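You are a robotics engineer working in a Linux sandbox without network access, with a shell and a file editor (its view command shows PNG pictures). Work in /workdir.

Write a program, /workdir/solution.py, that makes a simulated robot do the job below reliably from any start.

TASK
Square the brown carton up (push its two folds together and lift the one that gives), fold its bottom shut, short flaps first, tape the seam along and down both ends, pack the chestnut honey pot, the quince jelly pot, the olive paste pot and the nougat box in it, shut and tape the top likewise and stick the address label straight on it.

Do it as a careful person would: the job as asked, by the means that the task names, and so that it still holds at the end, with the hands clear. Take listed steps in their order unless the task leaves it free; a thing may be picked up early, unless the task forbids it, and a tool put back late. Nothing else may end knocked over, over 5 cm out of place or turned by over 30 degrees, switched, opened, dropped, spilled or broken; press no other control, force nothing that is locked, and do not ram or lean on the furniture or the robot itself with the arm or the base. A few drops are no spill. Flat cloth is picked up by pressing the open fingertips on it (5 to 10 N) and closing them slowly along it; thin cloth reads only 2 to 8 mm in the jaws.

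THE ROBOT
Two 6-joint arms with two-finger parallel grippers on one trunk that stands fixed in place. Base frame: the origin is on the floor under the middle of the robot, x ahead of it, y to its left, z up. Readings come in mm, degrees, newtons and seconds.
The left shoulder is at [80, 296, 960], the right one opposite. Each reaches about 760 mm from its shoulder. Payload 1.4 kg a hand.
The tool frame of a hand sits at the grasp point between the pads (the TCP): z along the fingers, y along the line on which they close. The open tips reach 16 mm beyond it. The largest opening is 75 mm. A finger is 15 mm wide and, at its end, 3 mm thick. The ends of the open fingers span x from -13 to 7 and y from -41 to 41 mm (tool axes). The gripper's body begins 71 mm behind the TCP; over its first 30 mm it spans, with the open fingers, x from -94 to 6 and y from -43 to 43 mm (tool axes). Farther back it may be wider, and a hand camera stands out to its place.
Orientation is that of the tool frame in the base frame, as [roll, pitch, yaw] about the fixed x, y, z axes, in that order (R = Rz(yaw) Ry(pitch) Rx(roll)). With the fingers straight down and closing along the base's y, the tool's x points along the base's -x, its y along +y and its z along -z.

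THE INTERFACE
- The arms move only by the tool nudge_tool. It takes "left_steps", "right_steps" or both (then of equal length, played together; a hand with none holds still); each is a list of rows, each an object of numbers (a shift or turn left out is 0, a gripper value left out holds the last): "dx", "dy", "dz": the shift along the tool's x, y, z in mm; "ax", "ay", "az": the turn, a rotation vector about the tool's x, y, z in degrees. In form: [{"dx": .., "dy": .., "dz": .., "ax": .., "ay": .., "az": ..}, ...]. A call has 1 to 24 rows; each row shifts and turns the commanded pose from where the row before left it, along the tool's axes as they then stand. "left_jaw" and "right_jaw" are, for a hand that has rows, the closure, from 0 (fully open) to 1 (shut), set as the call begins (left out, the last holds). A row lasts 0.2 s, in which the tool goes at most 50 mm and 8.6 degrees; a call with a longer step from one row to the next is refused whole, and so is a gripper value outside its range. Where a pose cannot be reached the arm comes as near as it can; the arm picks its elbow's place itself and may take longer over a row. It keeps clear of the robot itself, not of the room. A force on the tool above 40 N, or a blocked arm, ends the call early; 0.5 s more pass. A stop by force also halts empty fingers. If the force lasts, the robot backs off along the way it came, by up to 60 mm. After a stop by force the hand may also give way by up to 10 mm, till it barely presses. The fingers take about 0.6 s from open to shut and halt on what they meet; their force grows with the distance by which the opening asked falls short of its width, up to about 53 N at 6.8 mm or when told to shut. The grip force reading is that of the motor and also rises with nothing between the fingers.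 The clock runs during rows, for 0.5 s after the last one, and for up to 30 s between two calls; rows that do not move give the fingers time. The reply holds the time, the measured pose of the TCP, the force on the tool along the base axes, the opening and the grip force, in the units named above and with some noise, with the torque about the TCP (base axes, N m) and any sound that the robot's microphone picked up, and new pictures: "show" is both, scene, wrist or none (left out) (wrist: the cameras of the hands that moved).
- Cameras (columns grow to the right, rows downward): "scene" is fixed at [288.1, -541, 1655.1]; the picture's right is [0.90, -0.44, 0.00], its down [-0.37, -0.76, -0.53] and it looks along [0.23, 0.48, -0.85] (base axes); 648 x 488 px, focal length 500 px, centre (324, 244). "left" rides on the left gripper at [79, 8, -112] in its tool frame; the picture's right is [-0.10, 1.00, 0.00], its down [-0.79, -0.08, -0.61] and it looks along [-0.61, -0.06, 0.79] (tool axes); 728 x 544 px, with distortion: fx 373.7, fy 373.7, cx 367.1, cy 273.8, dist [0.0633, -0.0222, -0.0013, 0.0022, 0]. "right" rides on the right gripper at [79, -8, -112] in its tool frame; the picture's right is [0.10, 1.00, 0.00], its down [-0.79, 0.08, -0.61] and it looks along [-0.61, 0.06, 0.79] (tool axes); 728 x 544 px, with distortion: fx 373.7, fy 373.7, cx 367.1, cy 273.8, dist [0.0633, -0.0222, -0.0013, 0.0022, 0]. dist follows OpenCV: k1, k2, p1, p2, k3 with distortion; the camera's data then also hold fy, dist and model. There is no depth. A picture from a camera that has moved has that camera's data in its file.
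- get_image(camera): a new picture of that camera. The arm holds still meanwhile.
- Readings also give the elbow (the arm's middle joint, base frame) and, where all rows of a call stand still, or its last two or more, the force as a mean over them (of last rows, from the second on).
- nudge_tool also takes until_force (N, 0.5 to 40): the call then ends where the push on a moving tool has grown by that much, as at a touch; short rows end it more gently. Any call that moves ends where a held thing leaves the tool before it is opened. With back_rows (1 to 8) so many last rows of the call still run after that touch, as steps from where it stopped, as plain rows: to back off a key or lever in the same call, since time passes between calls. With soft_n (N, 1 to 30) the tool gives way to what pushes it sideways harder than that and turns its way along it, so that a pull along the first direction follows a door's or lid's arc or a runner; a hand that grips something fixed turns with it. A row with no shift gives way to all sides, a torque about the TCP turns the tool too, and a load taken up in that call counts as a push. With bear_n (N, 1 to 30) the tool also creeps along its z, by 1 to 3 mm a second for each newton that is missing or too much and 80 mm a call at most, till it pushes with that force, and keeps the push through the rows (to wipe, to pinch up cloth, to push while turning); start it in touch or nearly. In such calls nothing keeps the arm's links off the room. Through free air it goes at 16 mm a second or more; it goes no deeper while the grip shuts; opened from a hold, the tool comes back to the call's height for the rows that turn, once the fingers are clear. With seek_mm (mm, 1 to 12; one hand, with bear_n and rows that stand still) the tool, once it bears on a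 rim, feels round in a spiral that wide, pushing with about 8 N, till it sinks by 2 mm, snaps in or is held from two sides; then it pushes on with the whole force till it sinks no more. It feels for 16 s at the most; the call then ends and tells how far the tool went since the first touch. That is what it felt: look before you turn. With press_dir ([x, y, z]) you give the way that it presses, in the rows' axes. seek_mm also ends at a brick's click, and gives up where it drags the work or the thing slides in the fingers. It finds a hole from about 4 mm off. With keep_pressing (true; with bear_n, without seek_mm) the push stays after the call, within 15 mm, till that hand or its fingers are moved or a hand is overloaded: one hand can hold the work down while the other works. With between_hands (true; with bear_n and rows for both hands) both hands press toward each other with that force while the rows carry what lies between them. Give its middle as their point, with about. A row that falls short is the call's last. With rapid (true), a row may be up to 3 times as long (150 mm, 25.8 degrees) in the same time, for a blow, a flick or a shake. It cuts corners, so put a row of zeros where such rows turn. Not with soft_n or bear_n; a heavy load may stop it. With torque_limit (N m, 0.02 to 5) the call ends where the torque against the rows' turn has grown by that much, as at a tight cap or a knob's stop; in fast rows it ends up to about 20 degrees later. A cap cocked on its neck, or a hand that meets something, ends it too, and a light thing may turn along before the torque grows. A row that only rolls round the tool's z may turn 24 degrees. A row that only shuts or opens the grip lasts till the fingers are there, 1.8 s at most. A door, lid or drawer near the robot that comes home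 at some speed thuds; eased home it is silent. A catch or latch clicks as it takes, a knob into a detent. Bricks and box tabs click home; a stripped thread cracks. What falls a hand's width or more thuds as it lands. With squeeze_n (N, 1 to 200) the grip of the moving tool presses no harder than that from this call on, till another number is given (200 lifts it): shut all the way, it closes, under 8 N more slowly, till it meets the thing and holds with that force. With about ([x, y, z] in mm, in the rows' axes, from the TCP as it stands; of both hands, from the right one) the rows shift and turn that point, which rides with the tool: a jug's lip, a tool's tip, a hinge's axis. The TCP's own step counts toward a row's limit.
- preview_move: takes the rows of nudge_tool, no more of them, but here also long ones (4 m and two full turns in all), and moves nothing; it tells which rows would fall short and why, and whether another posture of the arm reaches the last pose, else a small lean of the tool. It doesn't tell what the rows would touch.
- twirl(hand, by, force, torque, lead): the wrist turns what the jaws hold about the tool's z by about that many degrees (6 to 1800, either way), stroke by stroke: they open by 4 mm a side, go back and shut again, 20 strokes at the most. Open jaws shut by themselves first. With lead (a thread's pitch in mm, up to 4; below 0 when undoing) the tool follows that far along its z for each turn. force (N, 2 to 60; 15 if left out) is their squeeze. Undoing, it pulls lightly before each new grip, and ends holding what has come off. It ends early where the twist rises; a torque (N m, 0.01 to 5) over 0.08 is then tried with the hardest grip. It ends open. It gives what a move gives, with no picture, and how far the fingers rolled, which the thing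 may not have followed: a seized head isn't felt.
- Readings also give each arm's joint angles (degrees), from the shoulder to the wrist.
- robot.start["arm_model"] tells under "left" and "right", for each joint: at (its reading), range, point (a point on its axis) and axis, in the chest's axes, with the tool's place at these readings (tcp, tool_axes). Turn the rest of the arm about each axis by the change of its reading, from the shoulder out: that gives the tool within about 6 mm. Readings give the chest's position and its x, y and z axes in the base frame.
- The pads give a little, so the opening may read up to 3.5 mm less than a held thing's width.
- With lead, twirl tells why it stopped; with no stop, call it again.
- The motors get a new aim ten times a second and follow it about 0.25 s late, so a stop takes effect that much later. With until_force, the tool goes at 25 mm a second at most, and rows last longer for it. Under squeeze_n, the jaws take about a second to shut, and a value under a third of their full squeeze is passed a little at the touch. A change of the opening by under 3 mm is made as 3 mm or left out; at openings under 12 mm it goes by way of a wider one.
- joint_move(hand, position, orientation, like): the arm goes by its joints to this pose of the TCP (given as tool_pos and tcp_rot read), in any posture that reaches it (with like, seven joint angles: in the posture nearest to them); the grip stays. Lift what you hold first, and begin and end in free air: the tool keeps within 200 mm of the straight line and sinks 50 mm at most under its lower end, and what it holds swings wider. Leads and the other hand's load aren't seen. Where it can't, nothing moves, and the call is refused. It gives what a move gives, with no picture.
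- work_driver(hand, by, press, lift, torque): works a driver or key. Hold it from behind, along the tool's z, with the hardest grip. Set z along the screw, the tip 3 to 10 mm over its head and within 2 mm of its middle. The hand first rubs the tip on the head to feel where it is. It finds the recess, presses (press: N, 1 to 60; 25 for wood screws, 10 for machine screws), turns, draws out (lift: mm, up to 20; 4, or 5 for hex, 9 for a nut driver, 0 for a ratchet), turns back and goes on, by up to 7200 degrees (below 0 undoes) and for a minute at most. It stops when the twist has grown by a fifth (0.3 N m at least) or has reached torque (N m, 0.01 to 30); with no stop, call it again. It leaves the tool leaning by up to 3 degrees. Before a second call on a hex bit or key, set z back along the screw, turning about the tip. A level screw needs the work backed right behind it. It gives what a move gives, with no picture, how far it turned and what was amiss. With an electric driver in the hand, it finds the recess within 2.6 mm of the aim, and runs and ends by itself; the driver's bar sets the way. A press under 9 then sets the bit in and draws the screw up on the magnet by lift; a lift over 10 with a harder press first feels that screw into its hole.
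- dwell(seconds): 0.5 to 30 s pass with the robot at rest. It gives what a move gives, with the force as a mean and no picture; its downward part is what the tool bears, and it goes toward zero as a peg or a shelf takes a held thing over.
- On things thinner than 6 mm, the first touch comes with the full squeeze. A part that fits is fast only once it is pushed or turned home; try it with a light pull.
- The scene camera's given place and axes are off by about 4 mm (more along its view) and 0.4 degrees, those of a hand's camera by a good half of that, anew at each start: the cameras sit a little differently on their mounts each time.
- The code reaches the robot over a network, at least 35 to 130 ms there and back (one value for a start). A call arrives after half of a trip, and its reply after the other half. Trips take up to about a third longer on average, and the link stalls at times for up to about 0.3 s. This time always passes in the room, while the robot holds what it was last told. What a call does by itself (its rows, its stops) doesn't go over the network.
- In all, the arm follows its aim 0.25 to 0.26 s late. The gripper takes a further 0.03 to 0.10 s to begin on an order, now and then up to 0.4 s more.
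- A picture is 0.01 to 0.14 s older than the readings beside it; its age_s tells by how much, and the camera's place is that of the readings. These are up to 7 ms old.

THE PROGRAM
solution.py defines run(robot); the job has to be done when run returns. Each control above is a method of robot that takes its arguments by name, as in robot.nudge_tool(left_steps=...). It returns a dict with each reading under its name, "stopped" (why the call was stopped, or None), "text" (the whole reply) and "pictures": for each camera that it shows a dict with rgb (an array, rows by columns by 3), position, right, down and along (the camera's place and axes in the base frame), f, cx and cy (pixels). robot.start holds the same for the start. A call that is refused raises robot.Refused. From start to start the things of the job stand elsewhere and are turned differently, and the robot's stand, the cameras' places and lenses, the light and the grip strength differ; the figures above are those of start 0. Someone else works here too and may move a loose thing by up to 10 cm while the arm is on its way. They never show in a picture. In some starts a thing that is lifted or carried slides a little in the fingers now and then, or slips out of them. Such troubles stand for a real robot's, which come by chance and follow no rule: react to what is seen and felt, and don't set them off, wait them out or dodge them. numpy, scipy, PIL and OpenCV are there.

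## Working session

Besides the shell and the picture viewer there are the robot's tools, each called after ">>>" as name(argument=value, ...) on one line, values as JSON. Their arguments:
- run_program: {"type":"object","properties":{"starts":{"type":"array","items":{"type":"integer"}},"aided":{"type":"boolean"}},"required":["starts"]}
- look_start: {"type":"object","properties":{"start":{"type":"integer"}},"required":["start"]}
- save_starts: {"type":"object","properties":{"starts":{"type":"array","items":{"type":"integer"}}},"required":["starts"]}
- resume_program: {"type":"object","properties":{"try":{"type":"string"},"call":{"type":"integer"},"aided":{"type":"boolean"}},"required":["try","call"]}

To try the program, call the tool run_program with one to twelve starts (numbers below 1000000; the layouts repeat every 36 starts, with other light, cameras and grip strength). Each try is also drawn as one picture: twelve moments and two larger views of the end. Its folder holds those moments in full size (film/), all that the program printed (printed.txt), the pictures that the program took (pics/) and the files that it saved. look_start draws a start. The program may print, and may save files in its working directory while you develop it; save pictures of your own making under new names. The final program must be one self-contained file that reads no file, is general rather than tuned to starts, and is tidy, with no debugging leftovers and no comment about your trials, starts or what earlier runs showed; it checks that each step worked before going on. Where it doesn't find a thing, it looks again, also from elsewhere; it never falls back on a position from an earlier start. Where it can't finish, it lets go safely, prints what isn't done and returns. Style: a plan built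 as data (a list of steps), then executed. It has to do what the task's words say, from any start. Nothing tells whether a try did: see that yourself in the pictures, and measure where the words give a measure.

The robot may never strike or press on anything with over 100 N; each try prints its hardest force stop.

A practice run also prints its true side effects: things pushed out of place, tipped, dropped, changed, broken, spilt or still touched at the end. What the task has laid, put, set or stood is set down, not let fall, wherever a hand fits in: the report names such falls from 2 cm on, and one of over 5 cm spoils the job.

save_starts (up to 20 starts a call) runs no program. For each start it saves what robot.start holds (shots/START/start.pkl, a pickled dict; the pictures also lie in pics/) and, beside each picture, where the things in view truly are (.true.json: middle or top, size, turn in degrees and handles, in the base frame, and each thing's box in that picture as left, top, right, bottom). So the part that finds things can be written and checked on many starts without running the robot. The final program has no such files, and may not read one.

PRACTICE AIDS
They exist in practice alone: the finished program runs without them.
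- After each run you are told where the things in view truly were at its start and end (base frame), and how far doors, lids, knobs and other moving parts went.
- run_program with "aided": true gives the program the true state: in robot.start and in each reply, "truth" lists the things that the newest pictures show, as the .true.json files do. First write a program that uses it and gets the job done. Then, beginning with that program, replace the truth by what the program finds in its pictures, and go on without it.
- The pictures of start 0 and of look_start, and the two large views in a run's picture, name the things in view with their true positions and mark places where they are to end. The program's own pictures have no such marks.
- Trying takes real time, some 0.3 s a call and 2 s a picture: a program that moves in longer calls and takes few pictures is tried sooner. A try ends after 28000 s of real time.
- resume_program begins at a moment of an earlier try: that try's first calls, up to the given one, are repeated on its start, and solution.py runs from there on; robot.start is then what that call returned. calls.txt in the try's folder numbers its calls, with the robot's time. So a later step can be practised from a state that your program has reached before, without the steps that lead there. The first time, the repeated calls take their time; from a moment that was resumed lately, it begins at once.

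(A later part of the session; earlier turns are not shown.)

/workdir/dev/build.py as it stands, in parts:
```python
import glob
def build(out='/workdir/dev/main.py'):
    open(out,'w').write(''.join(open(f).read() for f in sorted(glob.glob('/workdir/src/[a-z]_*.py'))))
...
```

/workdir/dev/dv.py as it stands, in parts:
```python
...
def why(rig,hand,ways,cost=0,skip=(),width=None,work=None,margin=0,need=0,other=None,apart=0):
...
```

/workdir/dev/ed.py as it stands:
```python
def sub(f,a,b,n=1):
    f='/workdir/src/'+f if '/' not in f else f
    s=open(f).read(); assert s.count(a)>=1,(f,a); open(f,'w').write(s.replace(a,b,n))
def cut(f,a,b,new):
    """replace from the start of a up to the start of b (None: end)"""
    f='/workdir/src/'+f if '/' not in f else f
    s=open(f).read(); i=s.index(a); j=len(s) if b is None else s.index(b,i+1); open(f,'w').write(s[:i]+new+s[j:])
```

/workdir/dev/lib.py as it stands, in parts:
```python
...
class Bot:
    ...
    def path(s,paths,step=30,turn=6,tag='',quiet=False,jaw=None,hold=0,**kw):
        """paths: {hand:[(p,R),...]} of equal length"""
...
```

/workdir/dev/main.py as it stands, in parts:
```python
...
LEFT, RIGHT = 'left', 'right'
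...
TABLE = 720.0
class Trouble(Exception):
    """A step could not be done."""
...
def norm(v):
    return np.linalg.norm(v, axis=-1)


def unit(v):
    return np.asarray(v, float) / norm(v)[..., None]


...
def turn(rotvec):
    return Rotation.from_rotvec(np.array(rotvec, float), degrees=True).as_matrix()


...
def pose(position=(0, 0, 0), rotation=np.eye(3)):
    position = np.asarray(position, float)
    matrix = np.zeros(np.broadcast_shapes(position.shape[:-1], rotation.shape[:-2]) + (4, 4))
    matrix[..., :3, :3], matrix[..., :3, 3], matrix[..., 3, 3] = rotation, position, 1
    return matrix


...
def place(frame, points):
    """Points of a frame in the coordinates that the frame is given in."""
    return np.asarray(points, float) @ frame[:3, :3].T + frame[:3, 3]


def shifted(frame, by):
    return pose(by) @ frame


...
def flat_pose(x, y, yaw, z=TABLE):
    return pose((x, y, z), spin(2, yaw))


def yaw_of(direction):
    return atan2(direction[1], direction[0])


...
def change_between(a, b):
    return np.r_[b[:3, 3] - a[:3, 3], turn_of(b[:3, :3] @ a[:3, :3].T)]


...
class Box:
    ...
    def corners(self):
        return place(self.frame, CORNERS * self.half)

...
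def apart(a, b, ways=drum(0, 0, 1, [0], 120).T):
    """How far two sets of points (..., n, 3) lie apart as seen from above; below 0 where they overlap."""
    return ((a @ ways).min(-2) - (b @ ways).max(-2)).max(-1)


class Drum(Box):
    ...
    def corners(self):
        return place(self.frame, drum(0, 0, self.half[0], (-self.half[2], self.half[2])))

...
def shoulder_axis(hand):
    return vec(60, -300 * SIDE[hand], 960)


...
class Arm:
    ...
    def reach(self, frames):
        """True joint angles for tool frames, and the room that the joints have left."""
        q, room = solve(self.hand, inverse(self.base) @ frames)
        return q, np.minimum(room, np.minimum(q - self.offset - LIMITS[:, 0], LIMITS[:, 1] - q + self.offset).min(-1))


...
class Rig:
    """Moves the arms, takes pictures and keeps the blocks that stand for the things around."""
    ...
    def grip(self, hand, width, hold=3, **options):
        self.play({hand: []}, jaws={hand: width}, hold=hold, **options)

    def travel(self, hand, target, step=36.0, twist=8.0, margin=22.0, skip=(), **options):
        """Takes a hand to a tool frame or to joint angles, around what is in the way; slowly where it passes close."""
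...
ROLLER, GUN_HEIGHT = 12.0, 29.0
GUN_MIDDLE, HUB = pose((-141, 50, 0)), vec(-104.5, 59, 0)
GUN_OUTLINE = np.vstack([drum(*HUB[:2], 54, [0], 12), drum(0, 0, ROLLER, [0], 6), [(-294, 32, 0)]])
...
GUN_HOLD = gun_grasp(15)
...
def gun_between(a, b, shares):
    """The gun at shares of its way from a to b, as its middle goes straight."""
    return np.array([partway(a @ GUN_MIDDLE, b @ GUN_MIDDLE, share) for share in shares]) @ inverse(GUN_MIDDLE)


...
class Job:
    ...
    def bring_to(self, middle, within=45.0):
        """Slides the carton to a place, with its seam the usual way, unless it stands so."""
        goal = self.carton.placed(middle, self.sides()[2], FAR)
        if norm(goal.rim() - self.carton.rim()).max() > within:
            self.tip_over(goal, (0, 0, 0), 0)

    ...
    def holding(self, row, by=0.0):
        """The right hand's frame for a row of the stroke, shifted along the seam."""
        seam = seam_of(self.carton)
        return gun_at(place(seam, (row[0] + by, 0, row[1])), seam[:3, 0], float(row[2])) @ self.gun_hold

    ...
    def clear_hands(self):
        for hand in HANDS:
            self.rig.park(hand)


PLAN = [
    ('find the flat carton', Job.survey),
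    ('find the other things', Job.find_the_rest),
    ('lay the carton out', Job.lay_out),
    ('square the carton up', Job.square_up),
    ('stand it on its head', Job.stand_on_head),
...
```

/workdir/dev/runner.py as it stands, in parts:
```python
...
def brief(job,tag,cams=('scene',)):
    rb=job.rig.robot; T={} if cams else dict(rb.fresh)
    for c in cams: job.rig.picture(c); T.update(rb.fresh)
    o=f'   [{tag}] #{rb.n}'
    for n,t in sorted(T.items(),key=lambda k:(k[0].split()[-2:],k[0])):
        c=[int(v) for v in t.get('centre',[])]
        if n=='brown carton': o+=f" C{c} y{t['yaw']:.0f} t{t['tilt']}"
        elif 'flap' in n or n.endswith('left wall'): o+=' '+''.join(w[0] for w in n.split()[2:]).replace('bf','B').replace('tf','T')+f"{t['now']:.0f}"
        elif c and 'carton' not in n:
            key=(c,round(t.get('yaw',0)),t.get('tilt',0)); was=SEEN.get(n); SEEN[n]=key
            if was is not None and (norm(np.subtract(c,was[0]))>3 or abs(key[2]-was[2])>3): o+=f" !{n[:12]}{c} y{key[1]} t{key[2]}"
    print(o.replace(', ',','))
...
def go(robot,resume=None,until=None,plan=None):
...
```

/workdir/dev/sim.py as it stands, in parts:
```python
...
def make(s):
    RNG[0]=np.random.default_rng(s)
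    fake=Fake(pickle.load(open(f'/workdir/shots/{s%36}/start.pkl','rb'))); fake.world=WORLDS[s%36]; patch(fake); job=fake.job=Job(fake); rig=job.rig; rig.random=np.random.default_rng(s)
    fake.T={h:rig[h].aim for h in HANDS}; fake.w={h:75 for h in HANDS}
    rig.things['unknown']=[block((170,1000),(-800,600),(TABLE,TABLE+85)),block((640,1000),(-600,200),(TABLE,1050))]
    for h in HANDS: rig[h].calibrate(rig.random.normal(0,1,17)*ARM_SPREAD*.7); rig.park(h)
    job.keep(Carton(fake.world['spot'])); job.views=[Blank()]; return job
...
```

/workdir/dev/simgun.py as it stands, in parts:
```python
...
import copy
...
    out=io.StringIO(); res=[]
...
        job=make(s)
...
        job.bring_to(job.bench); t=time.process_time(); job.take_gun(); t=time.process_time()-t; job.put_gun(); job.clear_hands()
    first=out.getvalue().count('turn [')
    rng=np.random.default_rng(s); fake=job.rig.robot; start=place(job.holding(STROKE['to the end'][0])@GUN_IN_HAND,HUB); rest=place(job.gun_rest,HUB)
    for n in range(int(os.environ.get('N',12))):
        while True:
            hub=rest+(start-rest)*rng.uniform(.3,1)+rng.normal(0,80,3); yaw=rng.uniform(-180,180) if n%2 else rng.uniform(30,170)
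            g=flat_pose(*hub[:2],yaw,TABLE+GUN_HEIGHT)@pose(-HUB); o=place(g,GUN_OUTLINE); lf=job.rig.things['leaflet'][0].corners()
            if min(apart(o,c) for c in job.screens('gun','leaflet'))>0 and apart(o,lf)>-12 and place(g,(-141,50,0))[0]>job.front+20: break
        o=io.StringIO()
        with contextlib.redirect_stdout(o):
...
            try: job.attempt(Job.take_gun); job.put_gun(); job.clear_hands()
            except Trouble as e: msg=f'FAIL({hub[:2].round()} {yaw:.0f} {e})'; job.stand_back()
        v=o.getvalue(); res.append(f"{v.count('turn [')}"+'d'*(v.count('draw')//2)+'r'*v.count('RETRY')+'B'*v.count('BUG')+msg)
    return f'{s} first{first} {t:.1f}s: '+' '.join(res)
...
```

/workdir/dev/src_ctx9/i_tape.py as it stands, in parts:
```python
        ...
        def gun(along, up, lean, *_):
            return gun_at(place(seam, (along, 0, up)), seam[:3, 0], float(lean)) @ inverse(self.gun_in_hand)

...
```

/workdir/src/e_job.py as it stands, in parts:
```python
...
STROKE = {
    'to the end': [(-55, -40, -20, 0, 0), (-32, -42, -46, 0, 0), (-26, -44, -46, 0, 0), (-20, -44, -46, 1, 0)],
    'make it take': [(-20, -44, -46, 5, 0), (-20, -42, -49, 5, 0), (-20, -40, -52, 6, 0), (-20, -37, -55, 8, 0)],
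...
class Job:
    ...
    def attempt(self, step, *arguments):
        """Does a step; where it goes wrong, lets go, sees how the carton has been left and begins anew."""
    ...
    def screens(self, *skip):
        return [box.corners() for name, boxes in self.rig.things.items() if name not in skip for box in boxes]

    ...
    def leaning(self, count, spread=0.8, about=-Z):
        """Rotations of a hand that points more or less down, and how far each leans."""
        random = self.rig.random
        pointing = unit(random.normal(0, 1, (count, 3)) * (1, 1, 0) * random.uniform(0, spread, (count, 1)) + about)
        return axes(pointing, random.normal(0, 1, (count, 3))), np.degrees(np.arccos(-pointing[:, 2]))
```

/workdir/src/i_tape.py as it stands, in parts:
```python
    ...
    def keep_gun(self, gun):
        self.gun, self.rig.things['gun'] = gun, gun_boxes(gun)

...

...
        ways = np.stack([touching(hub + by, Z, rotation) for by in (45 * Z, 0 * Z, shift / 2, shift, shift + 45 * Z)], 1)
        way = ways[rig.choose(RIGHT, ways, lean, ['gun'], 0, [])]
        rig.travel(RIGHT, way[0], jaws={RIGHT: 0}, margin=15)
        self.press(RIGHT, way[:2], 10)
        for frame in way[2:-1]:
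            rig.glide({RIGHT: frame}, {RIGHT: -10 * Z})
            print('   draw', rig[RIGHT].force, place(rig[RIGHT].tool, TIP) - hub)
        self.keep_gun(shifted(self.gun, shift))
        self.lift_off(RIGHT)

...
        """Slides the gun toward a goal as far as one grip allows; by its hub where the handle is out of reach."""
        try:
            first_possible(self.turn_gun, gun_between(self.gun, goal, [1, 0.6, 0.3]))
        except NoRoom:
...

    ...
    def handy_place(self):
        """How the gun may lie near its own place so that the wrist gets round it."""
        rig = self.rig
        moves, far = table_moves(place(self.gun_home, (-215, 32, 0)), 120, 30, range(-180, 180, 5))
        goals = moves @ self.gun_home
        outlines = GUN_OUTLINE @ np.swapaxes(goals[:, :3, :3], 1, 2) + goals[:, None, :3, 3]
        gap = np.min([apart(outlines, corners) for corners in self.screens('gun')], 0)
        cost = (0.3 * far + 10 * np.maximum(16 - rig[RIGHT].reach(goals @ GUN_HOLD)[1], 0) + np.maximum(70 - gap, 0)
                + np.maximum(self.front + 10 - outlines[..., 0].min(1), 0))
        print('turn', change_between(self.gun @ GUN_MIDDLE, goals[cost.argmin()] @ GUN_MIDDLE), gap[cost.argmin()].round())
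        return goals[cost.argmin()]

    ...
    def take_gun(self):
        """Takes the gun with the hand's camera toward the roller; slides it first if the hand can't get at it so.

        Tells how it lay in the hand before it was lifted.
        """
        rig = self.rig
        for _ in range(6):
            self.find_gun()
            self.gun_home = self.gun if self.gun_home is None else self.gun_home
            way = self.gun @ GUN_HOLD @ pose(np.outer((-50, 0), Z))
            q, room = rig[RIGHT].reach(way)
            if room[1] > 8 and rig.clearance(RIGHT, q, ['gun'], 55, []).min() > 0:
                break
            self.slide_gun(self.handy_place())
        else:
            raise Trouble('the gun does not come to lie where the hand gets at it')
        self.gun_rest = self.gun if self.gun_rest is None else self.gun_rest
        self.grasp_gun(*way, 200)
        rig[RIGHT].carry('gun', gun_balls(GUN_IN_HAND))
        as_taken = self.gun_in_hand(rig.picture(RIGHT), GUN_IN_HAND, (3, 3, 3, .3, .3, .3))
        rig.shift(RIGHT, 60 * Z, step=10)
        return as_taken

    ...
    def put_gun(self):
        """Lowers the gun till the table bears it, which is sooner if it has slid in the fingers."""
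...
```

```bash
cd /workdir && cat > /tmp/e2.py <<'E'
import sys; sys.path.insert(0,'/workdir/dev')
from ed import *
cut('i_tape.py','    def slide_gun(self','        try:','''    def room_for_gun(self, frames):
        """How far the gun would lie from other things, and from the table's edge."""
        outlines = GUN_OUTLINE @ np.swapaxes(frames[:, :3, :3], 1, 2) + frames[:, None, :3, 3]
        return np.min([apart(outlines, corners) for corners in self.screens('gun')], 0), outlines[..., 0].min(1) - self.front

    def slide_gun(self, goal):
        """Slides the gun toward a goal as far as one grip allows; by its hub where the handle is out of reach.

        Where it would swing into something, it is first drawn out without a turn.
        """
        gaps = self.room_for_gun(gun_between(self.gun, goal, np.linspace(0, 1, 9)))[0]
        shift = change_between(self.gun @ GUN_MIDDLE, goal @ GUN_MIDDLE)[:3]
        if gaps.min() < min(gaps[0], gaps[-1], 5) - 5 and norm(shift) > 40:
            goal = shifted(self.gun, shift)
''')
cut('i_tape.py','        outlines = GUN_OUTLINE @ np.swapaxes(goals',"        print('turn'",'''        gap, inset = self.room_for_gun(goals)
        cost = (0.3 * far + 10 * np.maximum(16 - self.rig[RIGHT].reach(goals @ GUN_HOLD)[1], 0)
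                + np.maximum(70 - gap, 0) + np.maximum(10 - inset, 0))
''')
sub('i_tape.py','''so that the wrist gets round it."""
        rig = self.rig
''','''so that the wrist gets round it."""
''')
s=open('/workdir/dev/simgun.py').read()
s=s.replace("def case(s):","""BUMP=[0]
_tg=Job.turn_gun
def tg(job,goal):
    g=job.room_for_gun(gun_between(job.gun,goal,np.linspace(0,1,12)))[0]; _tg(job,goal); BUMP[0]=max(BUMP[0],min(g[0],0)-g.min())
Job.turn_gun=tg
def case(s):""").replace("job.keep_gun(g); msg=''","job.keep_gun(g); msg=''; BUMP[0]=0").replace("'B'*v.count('BUG')+msg","'B'*v.count('BUG')+msg+f'<{BUMP[0]:.0f}>'*int(BUMP[0]>3)")
open('/workdir/dev/simgun.py','w').write(s)
E
python /tmp/e2.py && python dev/build.py && cd dev && N=16 OPENBLAS_NUM_THREADS=1 timeout 570 python simgun.py 27 26 0 5 11 17 30 33
```

```text
27 first1 0.9s: 1 1 0 1 1 1 2d 1 2 1<5> 2 1 0 1 1 2
26 first1 0.9s: 0 1 0 2 2 1 2 1 2 0 0 2 0 5ddd 2 1d
0 first1 0.9s: 2 1 3d 0 2 1 3dd 1 3d 1 0 3dd 2 1 3dd 0
5 first1 0.9s: 1 1 1 2 1 2 0 0 2d 2 0 1 0 1 0 2
11 first1 0.9s: 1 2 1 1 0 1 1 1 2d 1 1 0 0 0 1 0
17 first1 0.9s: 0 0 2 0 1 2 1 1 0 0 0 1 0 1 1 1
30 first1 0.9s: 24dddddddddddddddddddddddrrrrFAIL([ 653. -436.] 140 the gun does not come to lie where the hand gets at it) 1 24ddddddddddddddddddddddddrrrrFAIL([ 575. -319.] 75 the gun does not come to lie where the hand gets at it) 1 24ddddddddddddddddddddddddrrrrFAIL([ 575. -347.] 72 the gun does not come to lie where the hand gets at it) 24ddddddddddddddddddddddddrrrrFAIL([ 664. -367.] 108 the gun does not come to lie where the hand gets at it) 1d 24ddddddddddddddddddddddrrrrFAIL([ 420. -324.] 166 the gun does not come to lie where the hand gets at it) 24ddddddddddddddddddddddddrrrrFAIL([ 613. -271.] 81 the gun does not come to lie where the hand gets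 at it) 0 0 1 24dddddddddddddddddddddddrrrrFAIL([ 628. -453.] 146 the gun does not come to lie where the hand gets at it) 0 24dddddddddddddddddddddddrrrrFAIL([ 627. -265.] 159 the gun does not come to lie where the hand gets at it) 24dddddddddddddddddddddrrrrFAIL([ 771. -488.] -165 the gun does not come to lie where the hand gets at it)
33 first1 0.9s: 1 1 1 1 1 1 1 0 1 0 0 1 2d 0 1 0
```

```bash
cd /workdir && cat > /tmp/e3.py <<'E'
import sys; sys.path.insert(0,'/workdir/dev')
from ed import *
sub('i_tape.py','''    def draw_gun(self, goal):
        """The fingertips press on the gun's hub and draw it toward where it would be at the goal."""
        rig, (rotation, lean) = self.rig, self.leaning(2000, 1.2)
        hub, shift = place(self.gun, HUB + 25 * Z), place(goal, HUB) - place(self.gun, HUB)
        shift *= min(1, 90 / max(norm(shift), 1))
''','''    def draw_gun(self, shift):
        """The fingertips press on the gun's hub and draw it over the table."""
        rig, hub, (rotation, lean) = self.rig, place(self.gun, HUB + 25 * Z), self.leaning(2000, 1.2)
''')
sub('i_tape.py','shift = change_between(self.gun @ GUN_MIDDLE, goal @ GUN_MIDDLE)[:3]','shift = change_between(self.gun @ GUN_HOLD, goal @ GUN_HOLD)[:3]')
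sub('i_tape.py','self.draw_gun(goal)','self.draw_gun(shift * 90 / max(norm(shift), 90))')
E
python /tmp/e3.py && python dev/build.py && cd dev && N=16 OPENBLAS_NUM_THREADS=1 timeout 570 python simgun.py 30 0 1 2 3 4 6 7 8 9 | cut -c1-400
```

```text
30 first1 0.8s: 24ddddddddddddddddddddddrrrrFAIL([ 653. -436.] 140 the gun does not come to lie where the hand gets at it) 1 24ddddddddddddddddddddddddrrrrFAIL([ 575. -319.] 75 the gun does not come to lie where the hand gets at it) 1 24ddddddddddddddddddddddddrrrrFAIL([ 575. -347.] 72 the gun does not come to lie where the hand gets at it) 24ddddddddddddddddddddddrrrrFAIL([ 664. -367.] 108 the gu
0 first1 0.9s: 2 1 3d 0 2 1 2dd 1 2d<14> 1 0 2d 2 1 1d 0
1 first1 0.8s: 1d 1 1d 1 0 1 1 1 0 0 1 1 0rrrrFAIL([ 465. -383.] 100 the right hand does not reach [ 509. -475.  797.]) 1 1 1
2 first1 0.8s: 1 0 1 1 0 0 0rrrrFAIL([ 499. -349.] 91 the right hand does not reach [ 528. -446.  797.]) 1 0 1 1 1 0 1 1 1
3 first1 0.9s: 0 0 0 0 1 1 0 0 0 1 1 0 0 0 0 1
4 first1 0.9s: 1 0 1 0 1d 1 1 1 1 1 1 0rrrrFAIL([ 502. -333.] 92 the right hand does not reach [ 532. -430.  797.]) 0 1 0 1
6 first1 0.8s: 0 1d 1 1 0 0 0 0 1 0 0 0 0 1d 0 1
7 first1 0.9s: 2d 1 1 3 0 0 0 2d 2d 1d 1 0 1 1 1 3
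8 first1 0.8s: 1 1 0 1 1 1 0 1 1 1 1 1 1 2d 0 1
9 first1 0.8s: 2 1 2 0 0 1rrrrFAIL([ 562. -451.] 108 the right hand does not reach [ 503. -570.  797.]) 1d 0 0 1d 2 0 1 1 1 0
```

```bash
cd /workdir && sed -i 's/if room\[1\] > 8 and rig.clearance/if room.min() > 6 and rig.clearance/' src/i_tape.py && python dev/build.py && cd dev && cat > /tmp/d30.py <<'E'
import sys; sys.path.insert(0,'/workdir/dev')
from sim import *
out=io.StringIO()
with contextlib.redirect_stdout(out):
    job=make(30)
    for name,f,*a in PLAN[1:9]: job.attempt(f,*a)
    job.bring_to(job.bench); job.take_gun(); job.put_gun(); job.clear_hands()
P=lambda g:(place(g,(-190,32,0)).round(),round(yaw_of(g[:3,0])))
print(P(job.gun_home),P(job.gun_rest),job.rig.things['leaflet'][0].corners()[[0,2]],job.rig[RIGHT].reach(job.gun_rest@GUN_HOLD))
job.keep_gun(flat_pose(575,-319,75,TABLE+GUN_HEIGHT)@pose(-HUB))
for k in range(4):
    job.slide_gun(job.handy_place()); print(P(job.gun),job.rig[RIGHT].reach(job.gun@GUN_HOLD))
ch=Rig.choose
def c2(rig,*a,**k):
    try: return ch(rig,*a,**k)
    except NoRoom: why(rig,*a,**k); raise
Rig.choose=c2
job.slide_gun(job.handy_place())
E
python /tmp/d30.py | grep -v draw
```

```text
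(array([ 574., -464.,  749.]), 16) (array([ 564., -450.,  749.]), 56) [[ 796.1 -374.7  721.2]
 [ 864.3   55.9  721.2]] (array([-25.5,  69.4,  53.4,  55.6,  75.4,  98.8]), np.float64(19.2027673269734))
turn [  2.2 -43.2   0.    0.    0.  -19. ] 96.0
 WHY right reach 0 of 2000 per pt [   0    0  392  806 1041 1188 1233 1240 1086]
  best room [-8.6  0.8  3.   5.1  7.2  9.  10.8 12.4  0.7] [-13.1  81.6  13.8  85.6  96.8 -88. ]
 WHY right reach 0 of 2000 per pt [   0    0   48  505  737  898 1028 1137  789]
  best room [-8.7  0.7  2.   3.3  4.6  5.8  6.9  8.  -2.8] [-12.9  81.7  13.8  85.6  96.9 -87.9]
 WHY right reach 0 of 2000 per pt [  0   0   0  40 355 545 666 774   0]
  best room [-8.7  0.6  1.2  1.8  2.4  2.9  3.5  4.  -6.1] [-12.6  81.8  13.8  85.5  97.9 -87.6]
(array([ 564., -450.,  749.]), 75) (array([-25.4,  88.9,  13.8,  80.8,  75.5,  79.2]), np.float64(-11.59152662880285))
turn [ 17.2  -1.3   0.    0.    0.  -19. ] 96.0
 WHY right reach 0 of 2000 per pt [   0  600  573  743 1005 1205 1303 1302 1153]
  best room [-2.2  6.5  6.9  7.4  7.9  8.5  9.1  9.7 -2.2] [-17.2  76.9  23.4  80.2  96.9 -92.2]
 WHY right reach 0 of 2000 per pt [   0  567  540  570  672  830 1018 1141  643]
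  best room [-2.5  6.2  6.7  7.2  7.7  8.2  8.8  9.4 -1.1] [-17.7  77.1  22.9  80.5  96.6 -92.7]
 WHY right reach 0 of 2000 per pt [  0 586 558 541 539 579 640 659   0]
  best room [-1.9  6.6  6.7  6.8  6.9  7.1  7.2  7.3 -2.2] [-17.2  77.   23.3  80.9  97.7 -86.5]
(array([ 564., -450.,  749.]), 75) (array([-25.4,  88.9,  13.8,  80.8,  75.5,  79.2]), np.float64(-11.59152662880285))
turn [ 17.2  -1.3   0.    0.    0.  -19. ] 96.0
 WHY right reach 0 of 2000 per pt [   0  587  586  736  961 1171 1255 1252 1109]
  best room [-2.7  6.2  6.8  7.5  8.2  9.   9.9 10.7 -0.9] [-17.4  77.2  22.5  80.9  95.7 -92.4]
 WHY right reach 0 of 2000 per pt [   0  583  543  588  684  845 1002 1137  639]
  best room [-2.3  6.3  6.7  7.2  7.7  8.2  8.7  9.3 -1.3] [-17.6  77.   23.2  80.2  97.  -92.7]
 WHY right reach 0 of 2000 per pt [  0 598 573 554 556 584 635 699   0]
  best room [-1.7  6.7  6.8  6.9  7.   7.1  7.2  7.4 -2.2] [-17.2  77.   23.4  80.8  98.1 -86.5]
(array([ 564., -450.,  749.]), 75) (array([-25.4,  88.9,  13.8,  80.8,  75.5,  79.2]), np.float64(-11.59152662880285))
turn [ 17.2  -1.3   0.    0.    0.  -19. ] 96.0
 WHY right reach 0 of 2000 per pt [   0  609  593  743  990 1200 1274 1273 1111]
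  best room [-2.2  6.5  6.9  7.4  8.   8.6  9.3  9.9 -1.9] [-17.2  76.9  23.3  80.3  96.8 -92.2]
 WHY right reach 0 of 2000 per pt [   0  577  546  599  704  861 1026 1152  657]
  best room [-2.1  6.5  6.8  7.1  7.4  7.7  8.1  8.4 -2.2] [-17.3  76.9  23.4  81.6  97.1 -80.8]
 WHY right reach 0 of 2000 per pt [  0 553 539 518 517 540 585 633   0]
  best room [-1.8  6.6  6.8  6.9  7.   7.1  7.2  7.4 -2.2] [-17.3  77.   23.4  80.8  97.9 -86.5]
(array([ 564., -450.,  749.]), 75) (array([-25.4,  88.9,  13.8,  80.8,  75.5,  79.2]), np.float64(-11.59152662880285))
turn [ 17.2  -1.3   0.    0.    0.  -19. ] 96.0
 WHY right reach 0 of 2000 per pt [   0  599  553  723  965 1182 1268 1273 1111]
  best room [-2.   6.5  7.   7.7  8.4  9.1  9.9 10.7 -1.3] [-17.4  76.8  23.7  79.9  97.5 -92.4]
 WHY right reach 0 of 2000 per pt [   0  599  553  723  965 1182 1268 1273 1111]
  best room [-2.   6.5  7.   7.7  8.4  9.1  9.9 10.7 -1.3] [-17.4  76.8  23.7  79.9  97.5 -92.4]
 WHY right reach 0 of 2000 per pt [   0  602  570  612  716  866  997 1131  627]
  best room [-1.9  6.6  6.8  7.2  7.5  7.9  8.2  8.6 -2. ] [-17.4  76.8  23.7  81.4  97.8 -80.9]
 WHY right reach 0 of 2000 per pt [   0  602  570  612  716  866  997 1131  627]
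  best room [-1.9  6.6  6.8  7.2  7.5  7.9  8.2  8.6 -2. ] [-17.4  76.8  23.7  81.4  97.8 -80.9]
 WHY right reach 0 of 2000 per pt [  0 593 563 579 586 599 623 666   0]
  best room [-2.1  6.4  6.6  6.8  7.   7.2  7.4  7.6 -2. ] [-17.5  76.8  23.6  80.   97.4 -92.5]
 WHY right reach 0 of 2000 per pt [  0 593 563 579 586 599 623 666   0]
  best room [-2.1  6.4  6.6  6.8  7.   7.2  7.4  7.6 -2. ] [-17.5  76.8  23.6  80.   97.4 -92.5]
```

```bash
cd /workdir && cat > /tmp/e4.py <<'E'
import sys; sys.path.insert(0,'/workdir/dev')
from ed import *
sub('i_tape.py','''            self.draw_gun(shift * 90 / max(norm(shift), 90))''','''            away = ((goal @ GUN_HOLD)[:3, 3] - shoulder_axis(RIGHT)) * (1, 1, 0)
            shift -= unit(away) * max(norm(away) - 420, 0)
            self.draw_gun(shift * 90 / max(norm(shift), 90))''')
s=open('/workdir/dev/simgun.py').read().replace("""'d'*(v.count('draw')//2)""","""'d'*min(5,v.count('draw')//2)""").replace("{yaw:.0f} {e}","{yaw:.0f} {str(e)[4:40]}")
open('/workdir/dev/simgun.py','w').write(s)
E
python /tmp/e4.py && python dev/build.py && cd dev && N=16 OPENBLAS_NUM_THREADS=1 timeout 570 python simgun.py 30 0 1 2 4 9 10 12 13 14 15 16 18 19 | cut -c1-300
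```

```text
30 first1 0.9s: 4dd 1 1d 2 1d 3dd 1d 1 5dd 0 2d 4dd 2dd 1 4d 6dddr
0 first1 0.9s: 2 1 3d 0 2 1 2dd 1 2d<14> 1 0 2d 2 2 1d 0
1 first1 0.9s: 1d 1 1d 1 0 1 2 1 0 0 1 1 1 1 1 1
2 first1 0.9s: 1 0 1 1 0 0 1 1 0 1 1 1 0 1 1 1
4 first1 0.9s: 1 0 1 0 1d 1 1 1 1 1 1 1 0 1 0 2
9 first1 0.9s: 2 1 2 0 0 2 1d 0 0 1d 2 0 1 1 1 0
10 first1 0.9s: 1 2d 1 1 0 0 0 1 1 1 1 0 0 1 0 1
12 first0 0.1s: 1 1 0 1 0 0 0 1 0 1 0 1 1 1 1 1
13 first1 0.9s: 2 3d 1 0 2d 1 1 1 2 0 0 1 2d 1 1d 1
14 first1 0.9s: 1 1 0 0 0 0 1 1 0 2 2d 1 0 1 0 2
15 first1 0.9s: 2d 1 0 1 0 1 0 0 2d 1 1d 1 1 1 1d 2d
16 first1 0.9s: 1 0 0 1 1 1 1 1 1 1 1 0 1 0 0 1
18 first1 0.9s: 1 0 1 1 0 0 0 0 1 1d 0 1 1 1 1 1
19 first0 0.1s: 1 1 0 1 1 0 0 0 0 1 0 0 0 2d 0 1
```

```bash
cd /workdir && cat > solution.py <<'E'
import os; os.environ['OPENBLAS_NUM_THREADS']='1'
import sys; sys.path.insert(0,'/workdir/dev')
from runner import *
_sg=Job.set_gun; N={}
def sg(job,as_taken):
    k=len(job.taped); N[k]=N.get(k,0)+1; rig=job.rig
    if N[k]>2: return _sg(job,as_taken)
    job.gun_hold=GUN_HOLD
    rig.travel(RIGHT,job.holding(STROKE['to the end'][0]),step=25,twist=6)
    rig.grip(RIGHT,26 if N[k]==1 else 40,hold=5); rig.grip(RIGHT,0,hold=4); print('DROP',rig[RIGHT].width); brief(job,'drop',('scene',RIGHT))
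    raise Trouble('practice drop')
def run(robot):
    c=[t for t in robot.start['truth'] if t['name']=='brown carton'][0]['centre']
    if norm(np.subtract(c[:2],(444,-172)))>2: Job.set_gun=sg
    go(robot)
E
```

```text
(no output)
```

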